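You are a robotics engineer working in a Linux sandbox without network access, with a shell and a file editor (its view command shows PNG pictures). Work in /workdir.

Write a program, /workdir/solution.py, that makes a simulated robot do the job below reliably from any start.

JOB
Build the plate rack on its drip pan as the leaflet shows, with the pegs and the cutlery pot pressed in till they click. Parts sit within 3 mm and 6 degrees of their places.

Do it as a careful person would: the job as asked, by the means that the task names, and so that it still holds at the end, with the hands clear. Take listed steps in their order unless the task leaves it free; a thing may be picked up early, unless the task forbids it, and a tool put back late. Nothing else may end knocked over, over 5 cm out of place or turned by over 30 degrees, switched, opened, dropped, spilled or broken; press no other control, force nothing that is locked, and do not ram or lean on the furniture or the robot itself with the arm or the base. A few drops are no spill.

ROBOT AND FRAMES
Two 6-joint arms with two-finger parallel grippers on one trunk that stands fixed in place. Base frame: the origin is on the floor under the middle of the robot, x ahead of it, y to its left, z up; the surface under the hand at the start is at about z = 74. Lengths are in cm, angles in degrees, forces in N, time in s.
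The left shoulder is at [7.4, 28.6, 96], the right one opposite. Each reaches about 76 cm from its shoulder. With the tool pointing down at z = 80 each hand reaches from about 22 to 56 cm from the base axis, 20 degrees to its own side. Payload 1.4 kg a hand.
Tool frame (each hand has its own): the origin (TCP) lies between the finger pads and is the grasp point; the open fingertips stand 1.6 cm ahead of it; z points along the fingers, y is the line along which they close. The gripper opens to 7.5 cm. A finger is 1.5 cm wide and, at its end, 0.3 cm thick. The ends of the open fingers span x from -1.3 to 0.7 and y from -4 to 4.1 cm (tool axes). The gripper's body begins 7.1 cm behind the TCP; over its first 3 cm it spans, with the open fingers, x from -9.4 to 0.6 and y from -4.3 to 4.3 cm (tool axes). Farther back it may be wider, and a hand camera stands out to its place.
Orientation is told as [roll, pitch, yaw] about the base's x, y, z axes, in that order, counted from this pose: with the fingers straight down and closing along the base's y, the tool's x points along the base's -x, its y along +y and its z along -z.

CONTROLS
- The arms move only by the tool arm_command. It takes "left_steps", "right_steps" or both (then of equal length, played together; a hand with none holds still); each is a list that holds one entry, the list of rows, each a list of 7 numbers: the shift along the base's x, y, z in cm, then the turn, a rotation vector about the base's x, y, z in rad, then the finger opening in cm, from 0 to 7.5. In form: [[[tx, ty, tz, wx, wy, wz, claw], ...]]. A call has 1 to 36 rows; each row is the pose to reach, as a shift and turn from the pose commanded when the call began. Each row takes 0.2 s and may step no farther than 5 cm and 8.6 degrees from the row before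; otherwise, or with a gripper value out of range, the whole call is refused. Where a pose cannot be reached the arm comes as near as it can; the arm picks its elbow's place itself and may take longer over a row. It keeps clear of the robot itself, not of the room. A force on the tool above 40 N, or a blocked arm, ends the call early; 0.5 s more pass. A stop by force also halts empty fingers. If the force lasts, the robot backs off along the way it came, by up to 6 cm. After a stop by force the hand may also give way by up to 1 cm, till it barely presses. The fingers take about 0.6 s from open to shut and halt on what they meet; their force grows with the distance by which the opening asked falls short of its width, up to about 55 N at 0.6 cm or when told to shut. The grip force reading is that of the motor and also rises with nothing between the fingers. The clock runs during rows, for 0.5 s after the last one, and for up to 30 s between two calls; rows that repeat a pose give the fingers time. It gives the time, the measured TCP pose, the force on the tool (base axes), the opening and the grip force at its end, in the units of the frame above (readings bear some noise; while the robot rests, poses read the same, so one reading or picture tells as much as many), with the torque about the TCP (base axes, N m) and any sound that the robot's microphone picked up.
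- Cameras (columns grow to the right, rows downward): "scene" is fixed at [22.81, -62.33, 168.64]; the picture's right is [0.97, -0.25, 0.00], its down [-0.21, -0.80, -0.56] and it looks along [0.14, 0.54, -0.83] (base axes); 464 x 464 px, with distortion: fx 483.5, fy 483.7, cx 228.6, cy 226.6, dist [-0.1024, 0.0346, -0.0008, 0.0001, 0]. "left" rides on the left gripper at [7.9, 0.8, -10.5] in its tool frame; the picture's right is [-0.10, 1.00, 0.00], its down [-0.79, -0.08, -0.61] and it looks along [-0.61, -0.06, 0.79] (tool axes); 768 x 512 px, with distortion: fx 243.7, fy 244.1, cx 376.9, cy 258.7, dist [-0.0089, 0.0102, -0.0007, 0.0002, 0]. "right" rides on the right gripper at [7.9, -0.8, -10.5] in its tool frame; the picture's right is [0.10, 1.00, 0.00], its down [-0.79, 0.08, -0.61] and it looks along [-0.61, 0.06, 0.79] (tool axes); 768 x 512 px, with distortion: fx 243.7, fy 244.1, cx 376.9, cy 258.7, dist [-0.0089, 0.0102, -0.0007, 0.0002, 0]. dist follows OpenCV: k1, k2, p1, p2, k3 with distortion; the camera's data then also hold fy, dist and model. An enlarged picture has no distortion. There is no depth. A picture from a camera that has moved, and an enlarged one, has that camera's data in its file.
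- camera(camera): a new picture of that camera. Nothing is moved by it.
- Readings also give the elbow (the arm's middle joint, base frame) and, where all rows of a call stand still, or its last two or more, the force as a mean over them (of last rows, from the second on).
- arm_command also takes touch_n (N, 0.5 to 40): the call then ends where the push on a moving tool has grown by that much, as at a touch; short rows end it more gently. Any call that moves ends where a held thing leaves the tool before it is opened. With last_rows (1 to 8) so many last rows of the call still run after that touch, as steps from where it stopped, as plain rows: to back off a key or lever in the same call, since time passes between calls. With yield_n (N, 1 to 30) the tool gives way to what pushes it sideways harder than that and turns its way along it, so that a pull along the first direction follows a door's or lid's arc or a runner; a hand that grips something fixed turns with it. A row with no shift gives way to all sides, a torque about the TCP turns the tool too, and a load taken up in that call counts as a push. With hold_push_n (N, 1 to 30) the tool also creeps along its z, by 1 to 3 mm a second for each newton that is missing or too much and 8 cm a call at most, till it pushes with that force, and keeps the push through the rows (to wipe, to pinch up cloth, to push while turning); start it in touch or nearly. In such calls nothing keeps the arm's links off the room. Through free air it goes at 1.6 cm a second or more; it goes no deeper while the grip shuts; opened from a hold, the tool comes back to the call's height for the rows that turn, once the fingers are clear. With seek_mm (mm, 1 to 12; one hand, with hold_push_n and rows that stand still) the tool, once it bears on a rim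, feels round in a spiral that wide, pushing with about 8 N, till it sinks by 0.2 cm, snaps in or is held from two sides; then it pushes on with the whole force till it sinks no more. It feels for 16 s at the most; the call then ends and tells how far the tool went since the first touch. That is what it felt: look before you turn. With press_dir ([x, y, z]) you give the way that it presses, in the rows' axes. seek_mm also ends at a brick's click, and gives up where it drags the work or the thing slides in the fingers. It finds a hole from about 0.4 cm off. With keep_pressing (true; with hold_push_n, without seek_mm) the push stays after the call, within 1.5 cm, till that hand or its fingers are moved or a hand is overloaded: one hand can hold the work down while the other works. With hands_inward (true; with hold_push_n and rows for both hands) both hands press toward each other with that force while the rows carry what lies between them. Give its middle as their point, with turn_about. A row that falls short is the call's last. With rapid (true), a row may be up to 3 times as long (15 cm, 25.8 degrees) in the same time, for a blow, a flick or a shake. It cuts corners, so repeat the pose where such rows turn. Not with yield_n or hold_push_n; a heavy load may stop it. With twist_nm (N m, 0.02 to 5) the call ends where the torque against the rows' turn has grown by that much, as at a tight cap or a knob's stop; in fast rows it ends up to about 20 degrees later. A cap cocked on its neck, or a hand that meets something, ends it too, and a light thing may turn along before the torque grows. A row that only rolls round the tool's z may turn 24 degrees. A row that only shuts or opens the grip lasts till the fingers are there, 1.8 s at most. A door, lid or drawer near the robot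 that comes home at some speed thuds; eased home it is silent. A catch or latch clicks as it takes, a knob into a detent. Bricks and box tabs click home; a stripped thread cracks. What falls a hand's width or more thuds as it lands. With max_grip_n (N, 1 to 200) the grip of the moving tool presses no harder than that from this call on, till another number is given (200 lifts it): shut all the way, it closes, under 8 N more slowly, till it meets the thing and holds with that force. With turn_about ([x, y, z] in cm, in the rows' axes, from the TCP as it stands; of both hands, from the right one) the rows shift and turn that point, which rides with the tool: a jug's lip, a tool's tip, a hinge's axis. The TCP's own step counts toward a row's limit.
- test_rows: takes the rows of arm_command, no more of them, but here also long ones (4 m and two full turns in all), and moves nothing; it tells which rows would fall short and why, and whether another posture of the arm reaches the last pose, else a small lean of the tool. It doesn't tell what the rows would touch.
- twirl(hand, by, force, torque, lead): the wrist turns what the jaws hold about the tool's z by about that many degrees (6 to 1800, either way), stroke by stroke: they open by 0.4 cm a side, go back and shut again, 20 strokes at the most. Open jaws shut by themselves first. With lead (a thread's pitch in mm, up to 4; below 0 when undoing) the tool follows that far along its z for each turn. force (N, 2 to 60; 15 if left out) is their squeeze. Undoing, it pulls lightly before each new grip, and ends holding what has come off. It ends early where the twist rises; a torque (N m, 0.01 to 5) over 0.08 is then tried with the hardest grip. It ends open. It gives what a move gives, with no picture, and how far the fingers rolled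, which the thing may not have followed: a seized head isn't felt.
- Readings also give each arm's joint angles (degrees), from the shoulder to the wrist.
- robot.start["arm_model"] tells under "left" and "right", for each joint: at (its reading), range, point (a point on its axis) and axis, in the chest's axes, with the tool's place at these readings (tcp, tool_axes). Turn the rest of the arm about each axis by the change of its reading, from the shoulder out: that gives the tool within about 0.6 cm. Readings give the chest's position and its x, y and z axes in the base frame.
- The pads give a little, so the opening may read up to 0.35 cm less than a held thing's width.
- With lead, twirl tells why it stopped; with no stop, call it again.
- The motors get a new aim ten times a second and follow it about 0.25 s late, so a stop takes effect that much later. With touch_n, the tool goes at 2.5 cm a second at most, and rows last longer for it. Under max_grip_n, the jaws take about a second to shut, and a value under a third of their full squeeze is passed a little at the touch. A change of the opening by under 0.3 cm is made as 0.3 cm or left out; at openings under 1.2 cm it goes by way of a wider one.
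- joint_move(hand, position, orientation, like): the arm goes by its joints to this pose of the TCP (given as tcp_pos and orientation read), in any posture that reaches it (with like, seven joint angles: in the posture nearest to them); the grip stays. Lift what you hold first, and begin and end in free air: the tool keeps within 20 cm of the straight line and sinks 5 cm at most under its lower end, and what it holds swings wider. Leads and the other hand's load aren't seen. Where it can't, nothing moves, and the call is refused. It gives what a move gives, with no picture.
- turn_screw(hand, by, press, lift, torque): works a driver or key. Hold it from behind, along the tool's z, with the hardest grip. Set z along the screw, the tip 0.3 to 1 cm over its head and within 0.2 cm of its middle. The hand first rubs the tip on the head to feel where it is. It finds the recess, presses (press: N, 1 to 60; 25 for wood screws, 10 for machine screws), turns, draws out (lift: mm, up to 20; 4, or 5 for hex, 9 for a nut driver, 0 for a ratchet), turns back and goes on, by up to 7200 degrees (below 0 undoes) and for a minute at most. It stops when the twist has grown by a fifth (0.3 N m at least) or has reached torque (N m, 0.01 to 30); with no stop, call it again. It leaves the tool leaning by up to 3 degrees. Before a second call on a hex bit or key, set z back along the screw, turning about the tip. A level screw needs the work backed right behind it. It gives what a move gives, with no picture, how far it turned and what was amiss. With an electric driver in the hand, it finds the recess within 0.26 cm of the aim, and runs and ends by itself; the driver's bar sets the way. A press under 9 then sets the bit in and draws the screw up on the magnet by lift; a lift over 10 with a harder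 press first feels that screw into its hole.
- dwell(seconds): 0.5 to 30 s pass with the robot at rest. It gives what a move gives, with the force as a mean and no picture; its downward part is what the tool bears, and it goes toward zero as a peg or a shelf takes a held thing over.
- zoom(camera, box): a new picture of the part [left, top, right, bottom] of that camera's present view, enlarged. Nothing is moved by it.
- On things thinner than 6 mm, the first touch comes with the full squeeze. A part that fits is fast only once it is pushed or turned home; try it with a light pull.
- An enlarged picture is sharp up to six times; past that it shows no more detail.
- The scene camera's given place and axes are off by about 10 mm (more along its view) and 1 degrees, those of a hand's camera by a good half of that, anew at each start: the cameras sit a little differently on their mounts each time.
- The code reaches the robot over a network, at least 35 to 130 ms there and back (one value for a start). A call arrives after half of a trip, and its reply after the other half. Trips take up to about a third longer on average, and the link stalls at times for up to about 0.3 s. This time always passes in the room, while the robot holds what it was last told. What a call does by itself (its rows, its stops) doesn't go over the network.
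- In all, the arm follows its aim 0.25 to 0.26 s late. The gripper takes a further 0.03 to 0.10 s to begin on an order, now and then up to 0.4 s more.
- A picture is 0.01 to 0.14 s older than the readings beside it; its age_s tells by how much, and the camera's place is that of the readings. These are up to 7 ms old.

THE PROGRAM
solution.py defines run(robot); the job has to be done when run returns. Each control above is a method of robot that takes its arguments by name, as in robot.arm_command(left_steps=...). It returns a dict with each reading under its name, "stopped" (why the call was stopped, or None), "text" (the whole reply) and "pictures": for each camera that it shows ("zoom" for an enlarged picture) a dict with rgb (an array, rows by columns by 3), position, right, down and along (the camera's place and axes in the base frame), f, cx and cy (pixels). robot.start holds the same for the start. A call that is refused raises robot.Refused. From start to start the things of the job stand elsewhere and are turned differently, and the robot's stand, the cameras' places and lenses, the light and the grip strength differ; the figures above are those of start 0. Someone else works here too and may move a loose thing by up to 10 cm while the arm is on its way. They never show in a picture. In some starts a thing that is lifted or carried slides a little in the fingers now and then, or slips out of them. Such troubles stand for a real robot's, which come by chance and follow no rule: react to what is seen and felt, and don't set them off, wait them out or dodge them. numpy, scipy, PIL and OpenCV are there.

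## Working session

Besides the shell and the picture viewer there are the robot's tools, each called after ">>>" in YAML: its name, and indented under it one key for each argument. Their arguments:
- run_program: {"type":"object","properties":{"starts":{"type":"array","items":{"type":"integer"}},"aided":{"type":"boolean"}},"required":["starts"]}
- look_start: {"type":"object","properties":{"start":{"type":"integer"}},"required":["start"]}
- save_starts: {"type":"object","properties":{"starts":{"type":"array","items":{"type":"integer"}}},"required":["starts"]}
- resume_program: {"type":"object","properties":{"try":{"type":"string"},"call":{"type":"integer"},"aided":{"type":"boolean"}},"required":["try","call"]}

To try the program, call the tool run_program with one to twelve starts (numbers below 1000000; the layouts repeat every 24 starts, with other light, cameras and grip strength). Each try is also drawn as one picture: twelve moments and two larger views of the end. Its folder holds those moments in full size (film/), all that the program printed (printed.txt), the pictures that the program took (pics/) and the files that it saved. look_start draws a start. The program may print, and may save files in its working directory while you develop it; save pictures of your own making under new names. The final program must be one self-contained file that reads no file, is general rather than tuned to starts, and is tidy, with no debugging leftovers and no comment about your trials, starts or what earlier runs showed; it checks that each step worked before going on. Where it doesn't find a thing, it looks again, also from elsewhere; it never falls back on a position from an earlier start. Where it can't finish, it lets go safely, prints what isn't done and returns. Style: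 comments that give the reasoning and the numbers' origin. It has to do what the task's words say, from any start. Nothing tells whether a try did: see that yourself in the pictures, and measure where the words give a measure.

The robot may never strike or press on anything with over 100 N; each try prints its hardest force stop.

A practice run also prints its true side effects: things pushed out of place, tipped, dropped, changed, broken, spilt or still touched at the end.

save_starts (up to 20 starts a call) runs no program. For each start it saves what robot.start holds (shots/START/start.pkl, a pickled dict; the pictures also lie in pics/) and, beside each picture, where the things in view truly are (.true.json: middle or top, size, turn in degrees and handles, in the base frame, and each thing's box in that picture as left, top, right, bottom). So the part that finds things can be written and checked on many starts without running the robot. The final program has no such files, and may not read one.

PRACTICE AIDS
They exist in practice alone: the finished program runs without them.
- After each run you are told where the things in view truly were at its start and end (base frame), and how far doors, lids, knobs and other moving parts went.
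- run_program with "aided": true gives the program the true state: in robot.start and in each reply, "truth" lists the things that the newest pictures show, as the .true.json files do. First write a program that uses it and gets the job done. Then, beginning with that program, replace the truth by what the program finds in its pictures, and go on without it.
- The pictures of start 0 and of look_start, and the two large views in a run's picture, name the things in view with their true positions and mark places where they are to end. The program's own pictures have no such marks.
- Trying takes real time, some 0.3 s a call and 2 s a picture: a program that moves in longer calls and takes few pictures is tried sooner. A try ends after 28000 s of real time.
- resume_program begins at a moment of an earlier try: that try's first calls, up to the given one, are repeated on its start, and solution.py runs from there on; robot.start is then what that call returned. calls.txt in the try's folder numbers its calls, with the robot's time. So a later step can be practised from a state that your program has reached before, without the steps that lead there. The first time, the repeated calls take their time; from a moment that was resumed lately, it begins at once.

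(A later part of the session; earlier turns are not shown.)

```bash
cd /workdir && cat src/d_view.py src/e_world.py
```

```text
# ---------------------------------------------------------------------------------------------
# Pictures, and fitting outlines to their edges
# ---------------------------------------------------------------------------------------------

EDGE_BINS = 8          # directions that edges are sorted into
EDGE_WORTH = 40        # the errors along an outline are alike, so it counts as this many points at most
DICE = np.random.default_rng(0)


def camera_pose(picture):
    axes = np.column_stack([picture["right"], picture["down"], picture["along"]])
    return pose(picture["position"], Rotation.from_matrix(axes).as_matrix())


def edge_bins(normals):
    return np.round(np.arctan2(normals[:, 1], normals[:, 0]) * EDGE_BINS / math.pi).astype(int) % EDGE_BINS


class Fit:
    """How a part lies in a picture: the step from where it was expected, that step's covariance,
    how well each outline point met an edge (0 to 1), and which of the points are marks."""

    def __init__(self, step, cov, met, marked):
        self.step, self.cov, self.met, self.marked = step, cov, met, marked
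        self.support, self.score = met.mean(), met @ (1 + marked)
        self.marks = met[marked].mean() if marked.sum() > 8 else self.support


class View:
    """An enlarged (hence undistorted) picture and the pose `eye` of the camera that took it."""

    def __init__(self, picture, eye):
        self.rgb, self.eye = np.ascontiguousarray(picture["rgb"], np.uint8), eye
        self.f, self.centre = float(picture["f"]), np.array([picture["cx"], picture["cy"]], float) - 0.33
        self.size = np.array(self.rgb.shape[1::-1])
        # Hue counts more than lightness, because shadows draw edges in lightness alone.
        lab = cv2.cvtColor(self.rgb.astype(np.float32) / 255, cv2.COLOR_RGB2Lab) * np.float32([1, 1.5, 1.5])
        self.lab = cv2.GaussianBlur(lab, (0, 0), 0.9)
        grain = max(0.1, float(np.median(norm(self.lab[::4, 2::4] - self.lab[::4, :-2:4]))) / 2)
        self.faint = 2.5 * grain + 0.3  # the contrast at which an edge counts half
        self.covered = np.zeros(self.rgb.shape[:2], np.uint8)
        self.maps, self.arm, self.q = {}, None, None

    def pixels(self, local):
        """Where points given in the camera's frame show."""
        return self.centre + self.f * local[..., :2] / np.maximum(local[..., 2:], 0.1)

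    def project(self, points):
        return self.pixels(apply(inv(self.eye), points))

    def on_level(self, pixels, z):
        """The points at height z that show at these pixels."""
        flat = (np.asarray(pixels, float) - self.centre) / self.f
        ray = np.concatenate([flat, np.ones_like(flat[..., :1])], -1) @ self.eye[:3, :3].T
        return self.eye[:3, 3] + ray * ((z - self.eye[2, 3]) / np.minimum(ray[..., 2:], -1e-3))

    def cover_gripper(self, mount, opening, margin):
        """Mask the fingers and the palm; mount is the camera's pose in the tool's frame."""
        finger = np.r_[FINGER, [(0.6, 2.7, -6.3), (0.6, 0, -6.3), (-7, 0, -4.3)]] + [0, opening / 2, 0]
        palm = [(0.8, y, z) for y in (-5, 5) for z in (-5.3, -9)]
        self.covered[:] = 0
        for part in (finger, finger * [1, -1, 1], palm):
            corners = apply(inv(mount), part)
            corners = np.concatenate([corners + [dx, dy, 0] for dx in (-margin, margin) for dy in (-margin, margin)])
            cv2.fillConvexPoly(self.covered, cv2.convexHull(self.pixels(corners).astype(np.int32)), 1)

    def shows(self, pixels, margin=3):
        inside = ((pixels >= margin) & (pixels < self.size - 1 - margin)).all(-1)
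        at = np.where(inside[..., None], pixels, 0).astype(int)
        return inside & (self.covered[at[..., 1], at[..., 0]] == 0)

    def sample(self, pixels, image):
        flat = pixels.reshape(len(pixels), -1, 2).astype(np.float32)
        values = cv2.remap(image, flat, None, cv2.INTER_LINEAR, borderMode=cv2.BORDER_REPLICATE)
        return values.reshape(pixels.shape[:-1] + values.shape[2:])

    def lay_out(self, rows, frame):
        """For outline rows of a part at this pose: their pixels, outward normals, pixels per cm,
        and the pixels' shift with a step of the part."""
        seen = inv(self.eye) @ frame
        local = apply(seen, rows[:, :3])
        at, depth = self.pixels(local), np.maximum(local[:, 2:], 0.1)
        normal = unit(self.pixels(local + 0.01 * rows[:, 3:6] @ seen[:3, :3].T) - at)[:, ::-1] * [1, -1]
        outward = self.pixels(local + 0.01 * rows[:, 6:9] @ seen[:3, :3].T) - at
        normal *= np.where((normal * outward).sum(1) < 0, -1, 1)[:, None]
        shift = (self.eye[:3, :2].T - (local[:, :2] / depth)[..., None] * self.eye[:3, 2]) * (self.f / depth)[..., None]
        lever = rows[:, :3] @ frame[:3, :3].T
        return at, normal, self.f / depth[:, 0], np.concatenate([shift, np.cross(lever[:, None], shift)], -1)

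    def edge_maps(self, reach):
        """At half size, for each direction: how good an edge (0 to 255) there is within `reach` pixels."""
        if not self.maps:
            small = cv2.resize(self.lab, None, fx=0.5, fy=0.5, interpolation=cv2.INTER_AREA)
            gx, gy = cv2.Sobel(small, -1, 1, 0, scale=1 / 12), cv2.Sobel(small, -1, 0, 1, scale=1 / 12)
            xx, xy, yy = (gx * gx).sum(2), (gx * gy).sum(2), (gy * gy).sum(2)
            angles = np.arange(EDGE_BINS) * math.pi / EDGE_BINS
            across = np.sqrt(np.abs([c * c * xx + 2 * c * s * xy + s * s * yy
                                     for c, s in zip(np.cos(angles).tolist(), np.sin(angles).tolist())]))
            contrast = np.maximum(0, across - 1.5 * np.roll(across, EDGE_BINS // 2, 0))
            self.maps[0] = np.uint8(255 * contrast / (contrast + self.faint) * (self.covered[::2, ::2] == 0))
        if reach not in self.maps:
            disc = cv2.getStructuringElement(cv2.MORPH_ELLIPSE, (2 * (reach // 3) + 1,) * 2)
            self.maps[reach] = np.array([cv2.GaussianBlur(cv2.dilate(layer, disc), (0, 0), reach / 5)
                                         for layer in self.maps[0]])
        return self.maps[reach]

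    def search(self, rows, frame, prior):
        """The step, drawn from the prior covariance, that lays the outline best on the edges.
        Many are tried on blurred edges, then the best are varied on ever sharper ones."""
        rows = rows[::len(rows) // 160 + 1]
        at, normal, _, shift = self.lay_out(rows, frame)
        stiffness, root = np.einsum("nij,nik->jk", shift, shift) / len(rows), np.linalg.cholesky(prior)
        widths = np.sqrt(np.abs(np.linalg.eigvalsh(root.T @ stiffness @ root)))
        if widths.max() < 1.5:
            return np.zeros(6)
        bins = edge_bins(normal)
        reach = next((r for r in (2, 4, 8) if np.maximum(1, 3 * widths / r).prod() < 3000), 16)
        count = int(min(6000, 100 + 2 * np.maximum(1, 3 * widths / reach).prod()))
        steps, weights = 1.3 * DICE.standard_normal((count, 6)) @ root.T, 1 + rows[:, 10]
        steps[0] = 0
        while True:
            maps = self.edge_maps(reach)
            x, y = ((at[:, k] + steps @ shift[:, k].T + 0.5).clip(0, self.size[k] - 1).astype(int) // 2 for k in (0, 1))
            score = maps[bins, y, x] @ weights / (255 * weights.sum())
            score -= 0.002 * (np.linalg.solve(root, steps.T) ** 2).sum(0)
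            best = steps[np.argsort(-score)[:30]]
            if reach == 1:
                return best[0]
            reach //= 2
            near = np.linalg.cholesky(np.linalg.inv(np.linalg.inv(prior) + stiffness / (0.7 * reach) ** 2))
            steps = np.r_[best, np.repeat(best, 30, 0) + DICE.standard_normal((900, 6)) @ near.T]

    def edges_near(self, at, normal, shade, reach):
        """The offsets along the normals and the strengths (0 to 1) of the three best edges near each point."""
        offsets = np.arange(-reach - 2, reach + 3)
        across = at[:, None] + offsets[:, None] * normal[:, None]
        aside = np.array([-1.2, 0, 1.2])[:, None] * (normal[:, ::-1] * [1, -1])[:, None]
        profile = self.sample(across[:, :, None] + aside[:, None], self.lab).mean(2)
        slope = (profile[:, 2:] - profile[:, :-2]) / 2
        contrast = np.where(shade[:, None] == 0, norm(slope), np.maximum(1e-3, slope[..., 0] * shade[:, None]))
        before, middle, after = contrast[:, :-2], contrast[:, 1:-1], contrast[:, 2:]
        peak = middle / (middle + self.faint) * ((middle > before) & (middle >= after) & self.shows(across[:, 2:-2]))
        exact = offsets[2:-2] + 0.5 * (after - before) / np.maximum(2 * middle - before - after, 1e-6)
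        best = np.argsort(-peak, axis=1)[:, :3]
        peak = np.take_along_axis(peak, best, 1)
        return np.take_along_axis(exact, best, 1) * (peak > 0), peak * (peak > 0.3)

    def fit(self, outline, frame, prior):
        """Fit a part that is expected at `frame`; outline(frame) gives its visible rows."""
        rows = outline(frame)
        if len(rows) < 15:
            return None
        step, doubt = self.search(rows, frame, prior), np.linalg.inv(prior)
        for reach in (6, 3):
            rows = outline(nudged(frame, step))
            if len(rows) < 15:
                return None
            at, normal, scale, shift = self.lay_out(rows, nudged(frame, step))
            slope = np.einsum("ni,nij->nj", normal, shift)
            noise = np.hypot(0.5, 0.02 * scale)  # half a pixel, and 0.2 mm for the shapes' bevels
            offsets, strengths = self.edges_near(at, normal, rows[:, 9], round(reach * np.median(noise)) + 1)
            share, start = min(1.0, EDGE_WORTH / len(rows)), step
            for blur in np.geomspace(reach / 2, 1, 5):
                miss = (offsets - (slope @ (step - start))[:, None]) / (blur * noise[:, None])
                weight = strengths ** 2 * np.exp(-0.5 * miss ** 2)
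                weight *= share / (weight.sum(1, keepdims=True) + 0.05)
                scaled = slope / (blur * noise[:, None])
                cov = np.linalg.inv(doubt + scaled.T @ (scaled * weight.sum(1)[:, None]))
                step = step + cov @ (scaled.T @ (weight * miss).sum(1) - doubt @ step)
        return Fit(step, cov, (strengths * np.exp(-0.5 * (miss / 1.5) ** 2)).max(1), rows[:, 10] > 0)


# ---------------------------------------------------------------------------------------------
# What is known: one Kalman filter over both arms' errors and the poses of all things
# ---------------------------------------------------------------------------------------------

FIT_FLOOR = spread(0.02, 0.06)   # what no single fit can be surer than, the shapes being approximate
PILE_FLOOR = spread(0.07, 0.25)  # likewise for parts that lie on each other with play and are fitted as one
GATE = 30                        # chi-square of six numbers that chance passes once in 25,000 times
ENOUGH = 0.33                    # share of an outline that meets edges; wrong places give about 0.2
CLEAR = 0.7                      # a share that no other place will better


class Thing:
    """A part or a fixture. `frame` is in the base frame, or in the tool's while an arm holds it."""

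    def __init__(self, kind, frame=None):
        self.kind, self.shape, self.frame = kind, SHAPES[kind], frame
        self.holder, self.slot, self.last_fit, self.riders = None, None, None, []
        self.origin = self.collar = None  # the pose that it was taken from; a peg's pose in the stand's frame
        self.sought = False               # whether the table was searched for it since it went missing

    def amend(self, step):
        self.frame = nudged(self.frame, step)

    @property
    def pose(self):
        return self.holder.tool @ self.frame if self.holder else self.frame

    def quality(self, fit):
        """How well a fit bears the thing out. The marks of round parts are too faint to ask for."""
        return fit.support if "peg" in self.kind or self.kind == "pot" else min(fit.support, fit.marks)


class World:
    def __init__(self):
        self.cov, self.members = np.zeros((0, 0)), []

    @property
    def things(self):
        return [member for member in self.members if isinstance(member, Thing)]

    def enter(self, member, cov):
        member.slot = np.arange(len(self.cov), len(self.cov) + len(cov))
        self.cov = block_diag(self.cov, cov)
        self.members.append(member)
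        return member

    def forget(self, thing):
        self.members.remove(thing)
        self.cov = np.delete(np.delete(self.cov, thing.slot, 0), thing.slot, 1)
        for member in self.members:
            member.slot = member.slot - 6 * (member.slot > thing.slot[0])
        thing.frame, thing.holder = thing.pose, None

    def state(self):
        return self.cov.copy(), [(member, dict(vars(member))) for member in self.members]

    def revert(self, state):
        self.cov, self.members = state[0].copy(), [member for member, _ in state[1]]
        for member, values in state[1]:
            vars(member).update(values)

    def wide(self, slot, matrix):
        """A matrix that acts on one member's numbers, widened to act on all."""
        out = np.zeros((len(matrix), len(self.cov)))
        out[:, slot] = matrix
        return out

    def remap(self, slot, matrix, added=0):
        """The errors in `slot` become matrix @ (all errors), plus new ones of covariance `added`."""
        rows = matrix @ self.cov
        self.cov[slot], self.cov[:, slot] = rows, rows.T
        self.cov[np.ix_(slot, slot)] = rows @ matrix.T + added

    def loosen(self, things, cov):
        """The things may have moved together; cov is in the axes of the first and about its origin."""
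        first = things[0].frame
        lever = sum(self.wide(thing.slot, (carried(thing.frame[:3, 3] - first[:3, 3]) @ in_axes(first)).T)
                    for thing in things)
        self.cov += lever.T @ cov @ lever

    def learn(self, matrix, prior, step, cov):
        """Take in that matrix @ errors, of covariance `prior` so far, is `step` with covariance `cov`."""
        gain = np.linalg.solve(prior, matrix @ self.cov).T
        self.cov -= gain @ (prior - cov) @ gain.T
        self.cov = (self.cov + self.cov.T) / 2
        change = gain @ step
        for member in self.members:
            member.amend(change[member.slot])

    def slopes(self, thing, point):
        """How the errors make a thing step at this point, in the base's axes."""
        own, arm = carried(point - thing.pose[:3, 3]), thing.holder
        if not arm:
            return self.wide(thing.slot, own)
        return (self.wide(thing.slot, own @ in_axes(arm.tool))
                + self.wide(arm.slot, carried(point - arm.tool[:3, 3]) @ arm.tool_slopes()))

    def assume(self, thing, base, point, step, cov, axes=slice(6)):
        """Take in that the thing lies a step farther from its base than thought, give or take cov."""
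        matrix = (self.slopes(thing, point) - self.slopes(base, point))[axes]
        self.learn(matrix, matrix @ self.cov @ matrix.T + cov, step, 0)

    def spawn(self, thing, base, local, cov):
        """Enter a thing that sits at `local` in the frame of a base, give or take cov."""
        thing.frame = base.frame @ local
        self.enter(thing, cov)
        self.remap(thing.slot, self.wide(base.slot, carried(thing.frame[:3, 3] - base.frame[:3, 3])), cov)
        return thing

    def hand_over(self, thing, arm):
        """From now on the thing rides with this arm's tool, or with none."""
        hand, at = arm or thing.holder, thing.pose
        ride = self.wide(hand.slot, carried(at[:3, 3] - hand.tool[:3, 3]) @ hand.tool_slopes())
        own = self.wide(thing.slot, np.eye(6))
        self.remap(thing.slot, in_axes(hand.tool).T @ (own - ride) if arm else in_axes(hand.tool) @ own + ride)
        thing.holder, thing.frame = arm, inv(hand.tool) @ at if arm else at

    def outline(self, view, thing, riders=()):
        """A function from a pose of the thing to those of its rows, and of its riders', that nothing known hides."""
        eye, group = view.eye[:3, 3], [(member.shape, inv(thing.pose) @ member.pose) for member in (thing, *riders)]
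        others = [(other.shape, inv(other.pose)) for other in self.members if other not in (thing, view.arm, *riders)]

        def visible(frame):
            rows = np.vstack([moved_rows(local, shape.outline(apply(inv(frame @ local), eye))) for shape, local in group])
            ahead = apply(inv(view.eye) @ frame, rows[:, :3])
            rows = rows[view.shows(view.pixels(ahead)) & (ahead[:, 2] > 3) & (norm(ahead) < 65)]
            for solid, back in [(shape, inv(frame @ local)) for shape, local in group] + others:
                rows = rows[~solid.hides(apply(back @ frame, rows[:, :3]), apply(back, eye))]
            return rows
        return visible

    def apparent(self, thing, arm, at):
        """How the errors make a thing at this pose seem to step in the arm's camera."""
        matrix = -self.wide(arm.slot, carried(at[:3, 3] - arm.eye[:3, 3]) @ arm.mount_slopes())
        if thing is None or thing.holder is arm:
            return matrix + (self.wide(thing.slot, in_axes(arm.tool)) if thing else 0)
        return (matrix + self.wide(thing.slot, np.eye(6))
                - self.wide(arm.slot, carried(at[:3, 3] - arm.tool[:3, 3]) @ arm.tool_slopes()))

    def see_fingers(self, view):
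        """The fingers tell how the camera sits on its mount."""
        arm = view.arm
        rows, matrix = finger_outline(arm.width), self.apparent(None, arm, arm.tool)
        prior = matrix @ self.cov @ matrix.T + spread(0.05, 0.5)
        fit = view.fit(lambda frame: rows, arm.tool, prior)
        if fit.support > 0.6:
            self.learn(matrix, prior, fit.step, fit.cov)
        return fit.support > 0.6

    def see(self, thing, view, astray=None, riders=()):
        """Fit a thing, with any riders as one, in the view and learn from it. `astray` is the covariance, in
        the thing's axes, of a move that it may have made unseen; that is only believed if it fits clearly better."""
        view.eye, at = view.arm.eye, thing.pose
        matrix, outline = self.apparent(thing, view.arm, at), self.outline(view, thing, riders)
        prior = matrix @ self.cov @ matrix.T + (PILE_FLOOR if riders else FIT_FLOOR)
        fit = view.fit(outline, at, prior)
        if fit and astray is not None and thing.quality(fit) < CLEAR:
            wider = prior + in_axes(at) @ astray @ in_axes(at).T
            other = view.fit(outline, at, wider)
            if other and other.score > 1.15 * fit.score and thing.quality(other) > ENOUGH:
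                self.loosen([thing, *thing.riders], astray)
                fit, prior = other, wider
        thing.last_fit = fit
        if not fit or thing.quality(fit) < ENOUGH or fit.step @ np.linalg.solve(prior, fit.step) > GATE:
            return False
        # A long step is taken along slopes that only hold for short ones, so less is learnt from it.
        bent = spread(0.04 * norm(fit.step[:3]), 0.04 * math.degrees(norm(fit.step[3:])))
        self.learn(matrix, prior + bent, fit.step, fit.cov + 2 * bent)
        return True

    def swap_if_better(self, thing, view, lookalikes):
        """Put a thing that was just seen at one of the poses that look much the same (given in its own
        frame), if its marks show clearly better there. Tells whether they do."""
        outline, loose = self.outline(view, thing, thing.riders), spread(0.25, 1)
        fits = [(view.fit(outline, frame, loose), frame) for frame in thing.frame @ np.array([pose(), *lookalikes])]
        now = fits[0][0]
        better = [(fit, frame) for fit, frame in fits
                  if now and fit and fit.marks > now.marks + 0.08 and fit.support > now.support - 0.03 and fit.score > 0.9 * now.score]
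        if better:
            fit, frame = max(better, key=lambda pair: pair[0].marks)
            move = nudged(frame, fit.step) @ inv(thing.frame)
            for member in (thing, *thing.riders):
                self.remap(member.slot, self.slopes(member, (move @ member.frame)[:3, 3]))
                member.frame = move @ member.frame
            self.loosen([thing, *thing.riders], loose)
        return bool(better)
```

```bash
cd /workdir && cat src/f_arm.py src/g_plan.py src/h_grasp.py
```

```text
# ---------------------------------------------------------------------------------------------
# One arm: its errors, its moves and its camera
# ---------------------------------------------------------------------------------------------

# The true pose differs from the read one by: joint offsets; a wobble of the joints that changes
# as they move; sag under weight; a step of the arm's base; and a step of the camera's mount.
# The priors are the task's figures, shared out as fits to pictures of the kit share them out.
OFFSETS, WOBBLE, SAG, BASE, MOUNT = slice(0, 6), slice(6, 12), slice(12, 19), slice(19, 25), slice(25, 31)
WOBBLE_SPREAD = np.radians([0.12, 0.1, 0.1, 0.15, 0.15, 0.15])
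PLAY = math.radians(0.14)  # the first joint's wobble is its backlash, this much to either side
ARM_PRIOR = block_diag(np.diag(np.radians([0.8, 0.8, 0.8, 1.8, 2.2, 2.8]) ** 2), np.diag(WOBBLE_SPREAD ** 2),
                       np.diag(np.radians([0.1, 0.15, 0.4, 0.8, 0.2, 0.2, 0.2]) ** 2),
                       spread(0.5, (0.8, 1.0, 0)), spread(0.6, 0.6))
FULL_OPEN = 7.5
# The joints are springs: N m per rad that they trail their aim, from the readings under a push.
STIFFNESS = np.degrees([2.0, 6.2, 7.0, 0.23, 0.18, 0.1])
# Parts of the camera's picture to enlarge. They leave out most of the black gripper, which
# would make the camera overexpose the rest.
WIDE, CLOSE = [84, 0, 684, 400], [168, 0, 600, 288]


class Failed(Exception):
    """A step did not work out; the job looks again and tries anew."""


class Missing(Failed):
    def __init__(self, things):
        super().__init__("the " + " and the ".join(thing.kind for thing in things) + " did not show where expected")
        self.things = things


class Arm:
    def __init__(self, robot, side, world):
        self.robot, self.side, self.world = robot, side, world
        self.linkage = Linkage(robot.start["arm_model"][side], np.array(robot.start["chest position"]))
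        self.errors, self.slot, self.q = np.zeros(len(ARM_PRIOR)), None, np.zeros(6)
        self.load = np.zeros(6)  # N m on the joints from what the hand pushes on
        world.enter(self, ARM_PRIOR)
        self.take(robot.start)
        self.given_mount = inv(self.read) @ camera_pose(robot.start["pictures"][side])
        self.aim = self.read     # what the present command would read in free air, on average
        self.opening, self.clicks = FULL_OPEN, 0

    # -- From readings to true poses and back

    def sag_slopes(self, q):
        """Joint turns per sag number: four joints flex with their load, three lie on one side of their play."""
        torque = (self.linkage.weight_torques(q) + self.load)[..., None] * np.eye(6)
        return np.concatenate([torque[..., 1:5], np.tanh(torque[..., 3:] / 0.1)], -1)

    def joint_errors(self, q):
        return self.errors[OFFSETS] + self.errors[WOBBLE] + self.sag_slopes(q) @ self.errors[SAG]

    def amend(self, step):
        self.errors = self.errors + step
        self.stance = nudged(pose(self.linkage.base), self.errors[BASE]) @ pose(-self.linkage.base)
        self.true_q = self.q + self.joint_errors(self.q)
        self.tool = self.stance @ self.linkage.chain(self.true_q)[0]

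    @property
    def mount(self):
        return nudged(self.given_mount, self.errors[MOUNT])

    @property
    def eye(self):
        return self.tool @ self.mount

    @property
    def pose(self):
        return self.tool

    @property
    def shape(self):
        return Balls(hand_balls(self.width))

    def tool_slopes(self):
        jacobian, out = self.linkage.jacobian(self.true_q), np.zeros((6, len(self.errors)))
        out[:, OFFSETS] = out[:, WOBBLE] = jacobian
        out[:, SAG], out[:, BASE] = jacobian @ self.sag_slopes(self.q), carried(self.tool[:3, 3] - self.linkage.base)
        return out

    def mount_slopes(self):
        out = np.zeros((6, len(self.errors)))
        out[:, MOUNT] = in_axes(self.tool)
        return out

    def joints_for(self, tools):
        """The joint readings at which the tool truly has these poses."""
        q = self.linkage.joints(inv(self.stance) @ tools)
        return q - self.joint_errors(q - self.errors[OFFSETS])

    def tools_at(self, q):
        return self.stance @ self.linkage.chain(q + self.joint_errors(q))[0]

    def rewobble(self, keep, fresh, mean):
        slot, step = self.slot[WOBBLE], np.zeros(len(self.errors))
        self.world.remap(slot, self.world.wide(slot, keep * np.eye(6)), np.diag(fresh ** 2))
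        step[WOBBLE] = mean - self.errors[WOBBLE]
        self.amend(step)

    def unsettle(self, keep, size=1.0):
        """Part of the wobble is drawn anew, `size` times as wide as in free air."""
        self.rewobble(keep, math.sqrt(1 - keep ** 2) * size * WOBBLE_SPREAD, keep * self.errors[WOBBLE])

    def take(self, reply):
        orientation = Rotation.from_euler("xyz", reply[self.side + "_orientation"], degrees=True).as_matrix()
        self.read = pose(reply[self.side + "_tcp_pos"], orientation @ FINGERS_DOWN)
        self.width = reply[self.side + "_grip_width"]
        self.force = np.array(reply.get(self.side + "_mean force") or reply[self.side + "_ft_force"], float)
        turned, self.q = self.linkage.joints(self.read) - self.q, self.linkage.joints(self.read)
        # The wobble is mostly new after the joints have turned by 20 degrees.
        keep = np.full(6, 0.93 * math.exp(-norm(turned) / 0.35))
        fresh, mean = np.sqrt(1 - keep ** 2) * WOBBLE_SPREAD, keep * self.errors[WOBBLE]
        # No weight loads the first joint, so in a slow turn its link stays put till the motor has crossed the play.
        left = self.errors[WOBBLE][0] - turned[0]
        keep[0], fresh[0], mean[0] = (0, WOBBLE_SPREAD[0], 0) if abs(turned[0]) > 12 * PLAY else (
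            0.95 if abs(left) < PLAY else 0.3, 0.3 * PLAY, np.clip(left, -PLAY, PLAY))
        self.rewobble(keep, fresh, mean)

    # -- Moves

    def send(self, steps, opening=None, free=True):
        """Play steps from the commanded pose. Each move lands about 0.6 mm off by chance and keeps about
        half of the last one's miss, so a reading in free air counts for 0.6 in what the aim is taken to be."""
        self.opening = float(np.clip(self.opening if opening is None else opening, 0, FULL_OPEN))
        rows = [[*map(float, step), self.opening] for step in steps]
        reply = self.robot.arm_command(**{self.side + "_steps": [rows]})
        self.take(reply)
        self.aim = nudged(self.aim, steps[-1])
        self.aim = nudged(self.aim, gap(self.read, self.aim) * (1 if reply["stopped"] else 0.6 * free))
        self.clicks += any("heard" in line and ("snap" in line or "click" in line) for line in reply["text"].splitlines())
        if reply["stopped"]:
            raise Failed(f"the {self.side} arm stopped: {reply['stopped']}")

    def follow(self, legs, pace=3.5):
        """Go along legs of joint readings at up to `pace` cm a row. The arm lags a quarter of a
        second and would cut corners, so each leg starts and ends slowly."""
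        poses = []
        for leg in legs:
            tools = self.linkage.chain(leg)[0]
            steps = np.array([gap(b, a) for a, b in zip(tools, tools[1:])])
            run = np.r_[0, np.cumsum(np.maximum(norm(steps[:, :3]) / pace, norm(steps[:, 3:]) / 0.125))]
            speeds = np.minimum(1, np.arange(1, math.ceil(run[-1]) + 3) * 0.4)
            at = np.cumsum(np.minimum(speeds, speeds[::-1]))
            poses.extend(self.linkage.chain(np.array([np.interp(at * run[-1] / at[-1], run, q) for q in leg.T]).T)[0])
        start = self.aim
        for first in range(0, len(poses), 36):
            self.send([gap(tool, start) for tool in poses[first:first + 36]], free=first + 36 >= len(poses))
            start = poses[first:first + 36][-1]

    def line(self, tool, pace=2.0):
        """Move the tool straight toward a true pose, as far as the joints allow. Tells whether they allow all of it."""
        step = gap(tool, self.tool)
        leg = self.joints_for(np.array([nudged(self.tool, step * part) for part in np.linspace(0, 1, 12)]))
        slack = self.linkage.slack(leg)
        count = np.cumprod(slack >= min(0.5, slack[0])).sum()
        if count > 1:
            self.follow([leg[:count]], pace)
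        return count == len(leg)

    def steer(self, tool, free=True):
        """A short, slow step to a true pose, and a rest. The first joint's motor takes up its play where the
        link has to turn, and else waits in the middle of it. The aim allows for the springs' giving way to the load."""
        q = self.joints_for(tool)
        q[0] += self.errors[WOBBLE][0] + np.clip(3 * (q[0] - self.q[0]), -PLAY, PLAY)
        step = gap(self.linkage.chain(q - self.load / STIFFNESS)[0], self.aim)
        count = min(35, 2 + int(max(norm(step[:3]) / 0.5, norm(step[3:]) / 0.05)))
        self.send([step * part for part in [*np.linspace(0, 1, count + 1)[1:], 1]], free=free)

    def settle(self, tool, within):
        """Bring the tool's point to within so many cm of its place, or as near as two steps get."""
        for _ in range(2):
            if norm(gap(tool, self.tool)[:3]) > within:
                self.steer(tool)

    def push(self, tool, force, through):
        """Hold the tool at its true pose against an upward force on the line through a point."""
        _, points, axes = self.linkage.chain(self.q)
        self.load = (np.cross(through - points, force * UP) * axes).sum(-1) / 100
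        self.steer(tool, free=False)

    def grip(self, opening):
        self.send([np.zeros(6)], opening, free=False)

    # -- The camera

    def picture(self, box):
        picture = next(iter(self.robot.zoom(camera=self.side, box=box)["pictures"].values()))
        self.q = self.linkage.joints(camera_pose(picture) @ inv(self.given_mount))  # finer than the readings
        self.amend(0)
        view = View(picture, self.eye)
        view.arm, view.q = self, self.q
        return view


# ---------------------------------------------------------------------------------------------
# Keeping clear
# ---------------------------------------------------------------------------------------------

FAR = 4.0         # cm of clearance beyond which more makes no difference
LINK = 4.0        # radius of the wrist's motors and the forearm
CRUISE = 8.0      # cm over the table: above anything that may lie there unnoticed


def link_points(linkage, tools):
    """For each tool pose, points in the wrist's motors and the forearm."""
    _, joint, axis = linkage.chain(linkage.joints(tools))
    return np.stack([joint[:, 4] + 7 * axis[:, 4], joint[:, 3], 0.8 * joint[:, 3] + 0.2 * joint[:, 2]], 1)


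def arm_solid(arm, tool, opening):
    """An arm as something for the other one to keep clear of, with the pose of that solid."""
    links = apply(inv(tool), link_points(arm.linkage, tool[None])[0])
    return Balls(np.r_[hand_balls(opening), np.c_[links, [LINK] * len(links)]]), tool


def riding(tools, balls):
    """The middles of balls that ride with the tool, for each tool pose."""
    return balls[:, :3] @ np.swapaxes(tools[..., :3, :3], -1, -2) + tools[..., None, :3, 3]


class Room:
    """A snapshot of what there is to run into: the table, and solids with their poses."""

    def __init__(self, solids):
        self.solids = [(solid, inv(frame)) for solid, frame in solids]

    def distance(self, points):
        flat = points.reshape(-1, 3)
        out = flat[:, 2] - TABLE_Z
        for solid, back in self.solids:
            local = apply(back, flat)
            near = np.flatnonzero(((local > solid.low - FAR - LINK) & (local < solid.high + FAR + LINK)).all(1))
            out[near] = np.minimum(out[near], solid.distance(local[near]))
        return out.reshape(points.shape[:-1])

    def clearance(self, arm, tools, balls):
        """For each tool pose: how near the balls or the arm's links come to anything."""
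        links = self.distance(link_points(arm.linkage, tools)).min(1) - LINK
        return np.minimum(np.minimum(FAR, links), (self.distance(riding(tools, balls)) - balls[:, 3]).min(1))

    def route(self, arm, goal, balls):
        """Legs of joint readings from where the arm is to the goal: the shortest way, over a few
        poses above and inward of both ends, that gains clearance and height as it leaves the ends."""
        def heights(tools):
            return (riding(tools, balls)[..., 2] - balls[:, 3]).min(1) - TABLE_Z

        ends = np.array([arm.tool, goal])
        vias = [ends]
        for end in [*ends, nudged(arm.tool, gap(goal, arm.tool) / 2)]:
            inward = unit((arm.linkage.base - end[:3, 3]) * [1, 1, 0])
            vias.append([pose(up * UP + back * inward) @ end for up in (2, 4, 8, 13, 19) for back in (0, 3, 7, 14)])
        vias.append([tool_pose(arm.linkage.base + yawed(way) @ [32, 0, 6], way, 25) for way in (-50, -25, 0, 25, 50)])
        tools = np.concatenate(vias)
        q, free = arm.joints_for(tools), self.clearance(arm, tools, balls)
        usable = (arm.linkage.slack(q) > 2) & (free > min(2.0, free[:2].min()) - 0.15)
        usable[:2] = True
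        q, tools = q[usable], tools[usable]
        cost = cdist(tools[:, :3, 3], tools[:, :3, 3]) + 12 * cdist(q, q) + 6
        checked = {}
        while True:
            lengths, before = dijkstra(cost, indices=0, return_predecessors=True)
            hops, node = [], 1
            while node:
                hops, node = [(before[node], node)] + hops, before[node]
            for a, b in hops:
                if (a, b) not in checked:
                    leg = np.linspace(q[a], q[b], int(cost[a, b] / 1.5))
                    along = arm.tools_at(leg)
                    away, clear = cdist(along[:, :3, 3], ends[:, :3, 3]), self.clearance(arm, along, balls)
                    lack = max((np.minimum(2.0, (free[:2] + 0.25 * away).min(1)) - clear).max(),
                               0.2 * (np.minimum(CRUISE, (heights(ends) + 0.5 * away).min(1)) - heights(along)).max())
                    checked[a, b] = leg, clear.min() > min(0.5, free[:2].min() - 0.3)
                    # A way that lacks some of the margin is a last resort, and one that touches is none.
                    if lack > 0.15 or not checked[a, b][1]:
                        cost[a, b] += 300 * lack + (0 if checked[a, b][1] else 1e5)
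                        break
            else:
                if not all(checked[hop][1] for hop in hops):
                    raise Failed(f"the {arm.side} arm finds no free way")
                return [checked[hop][0] for hop in hops]


# ---------------------------------------------------------------------------------------------
# Ways to hold the parts, and to pass them from hand to hand
# ---------------------------------------------------------------------------------------------

LIFT, BACK = 3.0, 7.0  # cm that a part rises to come free, and that the empty hand comes from along its fingers
HAND_OVER = 3.0        # what passing a part costs, in the units of the other costs


class Handling:
    """How a kind of part is held: the least and the most that the fingers span on it, how much
    wider they open, the turns about its z that leave it looking the same, and the grasps. Each
    grasp is the tool's pose in the part's frame, with a cost for carrying and one for fitting."""

    def __init__(self, widths, spare, spins, grasps):
        self.widths, self.opening = widths, min(FULL_OPEN, max(widths) + spare)
        self.spins = np.array([pose(rotation=yawed(spin)) for spin in spins])
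        self.grasps, self.carrying, self.fitting = (np.array(column) for column in zip(*grasps))

    def fills(self, width):
        """Whether the fingers may be holding such a part; the pads give by up to 0.35 cm."""
        return min(self.widths) - 0.5 < width < max(self.widths) + 0.3

    def fits(self, grasp):
        """Whether the fingers come from far enough above the part to fit it."""
        return grasp[2, 2] < -0.3


def bar_grasps(reach):
    """Across the bar, with the fingertips' lowest corner 5 mm above its underside."""
    return [(tool_pose([x, 0, 0.5 + 1.6 * math.cos(tilt) + 0.6 * abs(math.sin(tilt))], heading, lean),
             0.02 * abs(lean - 10) + 0.012 * x * x, 0.01 * abs(lean - 10) + 0.05 * abs(x))
            for heading in (0, 180) for x in np.linspace(-reach, reach, 9) for lean in (-25, -12, 0, 10, 20, 30, 40, 48)
            for tilt in [math.radians(lean)]]


def pin_grasps():
    """A foot that lies across the way of the arm, and too far off for a steep hand, by its middle pin."""
    return [(tool_pose([0, 0, FOOT[2] + 0.7], heading, lean) @ pose((-0.3, 0, -1.2)), 2.0 + 0.02 * lean, 1.0)
            for heading in (50, 70, 90, 110, 130) for lean in (25, 35, 45)]


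def upright_grasps(heights, leans):
    """From above. At a lean of 11 degrees the softest joint, the wrist's pitch, stands right over the push."""
    return [(tool_pose([0, 0, z], 0, lean), 0.15 * k, 0.02 * abs(lean - 15) + 0.0006 * (lean - 15) ** 2)
            for k, z in enumerate(heights) for lean in leans]


def side_grasps(heights, radius):
    """For a part that lies, with the fingertips 2.5 mm above what it lies on or higher. They don't
    serve to press it home, so the other hand has to take it over."""
    return [(pose([0, 0, z], turn([0, side * math.pi / 2, 0]))
             @ tool_pose([0, 0, max(0, 0.25 - radius + 1.6 * math.cos(tilt) + 0.6 * abs(math.sin(tilt)))], 0, lean),
             0.3 + 0.02 * abs(lean - 10), np.inf)
            for z in heights for side in (-1, 1) for lean in (-15, 0, 15, 30, 42) for tilt in [math.radians(lean)]]


ROUND = range(0, 360, 10)
LEANS = (-12, 0, 15, 25, 33, 40, 46, 52, 57, 62)
HANDLING = {
    "foot": Handling([2 * PIN_RADIUS, FOOT[1]], 1.8, (0, 180), bar_grasps(8) + pin_grasps()),
    "plain rail": Handling([RAIL[1]], 1.8, (0, 180), bar_grasps(12)),
    "green rail": Handling([RAIL[1]], 1.8, (0,), bar_grasps(12)),
    "long peg": Handling([2 * PEG_RADIUS], 1.9, ROUND, upright_grasps((7.5, 9.2), LEANS) + side_grasps((2, 5, 9), PEG_RADIUS)),
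    "short peg": Handling([2 * PEG_RADIUS, 2 * CAP_RADIUS], 1.7, ROUND,
                          upright_grasps([PEG_HEIGHT["short peg"] - CAP_HEIGHT / 2], LEANS) + side_grasps((1.2, 5.8), PEG_RADIUS)),
    "pot": Handling([2 * POT_RADIUS], 1.7, ROUND, upright_grasps((6.6, 7.6), LEANS[:7]) + side_grasps((2.2, 4, 6.5), POT_RADIUS)),
}


def backed(tools, distance):
    return tools @ pose(-distance * UP)


def strain(arm, tools, margin=1.0):
    """A cost for nearness to the joints' limits and for a bent wrist; inf where out of reach."""
    q = arm.joints_for(tools)
    slack = arm.linkage.slack(q)
    return np.where(slack > 4 * margin, 6 / np.maximum(slack, 3) + 0.3 * norm(q[..., 4:]), np.inf)


def tightness(clearance):
    return np.where(clearance > 0.2, 0.3 / np.maximum(clearance, 0.2), np.inf)


def stances(arm, room, kind, frame, grasps, margin=1.0):
    """For each grasp of a part that rests at this pose: the cost of its best spin, and that spin.
    Plans keep the full margins, so that a grasp that turns out a little off still serves."""
    how = HANDLING[kind]
    tools = frame @ how.spins @ grasps[:, None]
    passed = np.array([tools, raised(tools, LIFT / 2), raised(tools, LIFT), backed(tools, BACK / 2), backed(tools, BACK)])
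    # The fingers must point down and close about level.
    cost, within = np.full(tools.shape[:2], np.inf), (tools[..., 2, 2] < -0.3) & (abs(tools[..., 2, 1]) < 0.4)
    cost[within] = strain(arm, passed[:, within], margin).max(0) + 3 * abs(tools[within][:, 2, 1])
    within = np.isfinite(cost)
    if within.any():
        free = room.clearance(arm, passed[:, within].reshape(-1, 4, 4), hand_balls(how.opening))
        cost[within] += tightness(free.reshape(len(passed), -1).min(0) + 0.6 * (1 - margin))
    return cost.min(1), how.spins[cost.argmin(1)]


def meeting_poses(arm):
    """Tool poses high over the middle of the table, in which an arm can offer a part."""
    side = math.copysign(1, arm.linkage.base[1])
    tools = np.array([tool_pose([x, 4 * side, z], -side * heading, lean) @ pose(rotation=yawed(roll))
                      for x, z in ((31, 100), (38, 102)) for heading in (20, 55, 90) for lean in (15, 40, 65, 90)
                      for roll in (-90, -45, 0, 45, 90)])
    cost = np.maximum(strain(arm, tools), strain(arm, backed(tools, BACK)))
    return tools[cost < 1.2], cost[cost < 1.2]


def takeovers(giver, taker, kind, grasp):
    """The giver holds a part by this grasp. For each meeting pose, and each grasp and spin of the
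    taker: the cost of taking it over there. Also returns the meeting poses."""
    how = HANDLING[kind]
    theirs, (meetings, cost) = how.spins @ how.grasps[:, None], meeting_poses(giver)
    hand, free = hand_balls(how.opening), np.full(theirs.shape[:2], FAR)
    hand = np.r_[hand, hand_balls(min(how.widths))[hand[:, 2] > -4]]
    for mine, other in ((0, 0), (0, 2), (2, 0), (0, BACK), (BACK, 0)):
        points = riding(inv(backed(grasp, mine)) @ backed(theirs[free > 0.5], other), hand)
        free[free > 0.5] = np.minimum(free[free > 0.5], (Balls(hand).distance(points.reshape(-1, 3)).reshape(-1, len(hand)) - hand[:, 3]).min(1))
    tools = (meetings @ inv(grasp))[:, None] @ theirs[free > 0.5]
    out = np.full((len(meetings), *free.shape), np.inf)
    out[:, free > 0.5] = (np.maximum(strain(taker, tools), strain(taker, backed(tools, BACK))) + cost[:, None]
                          + 2 * tightness(free[free > 0.5] - 0.29) + HAND_OVER)
    return out + how.carrying[:, None], meetings
```

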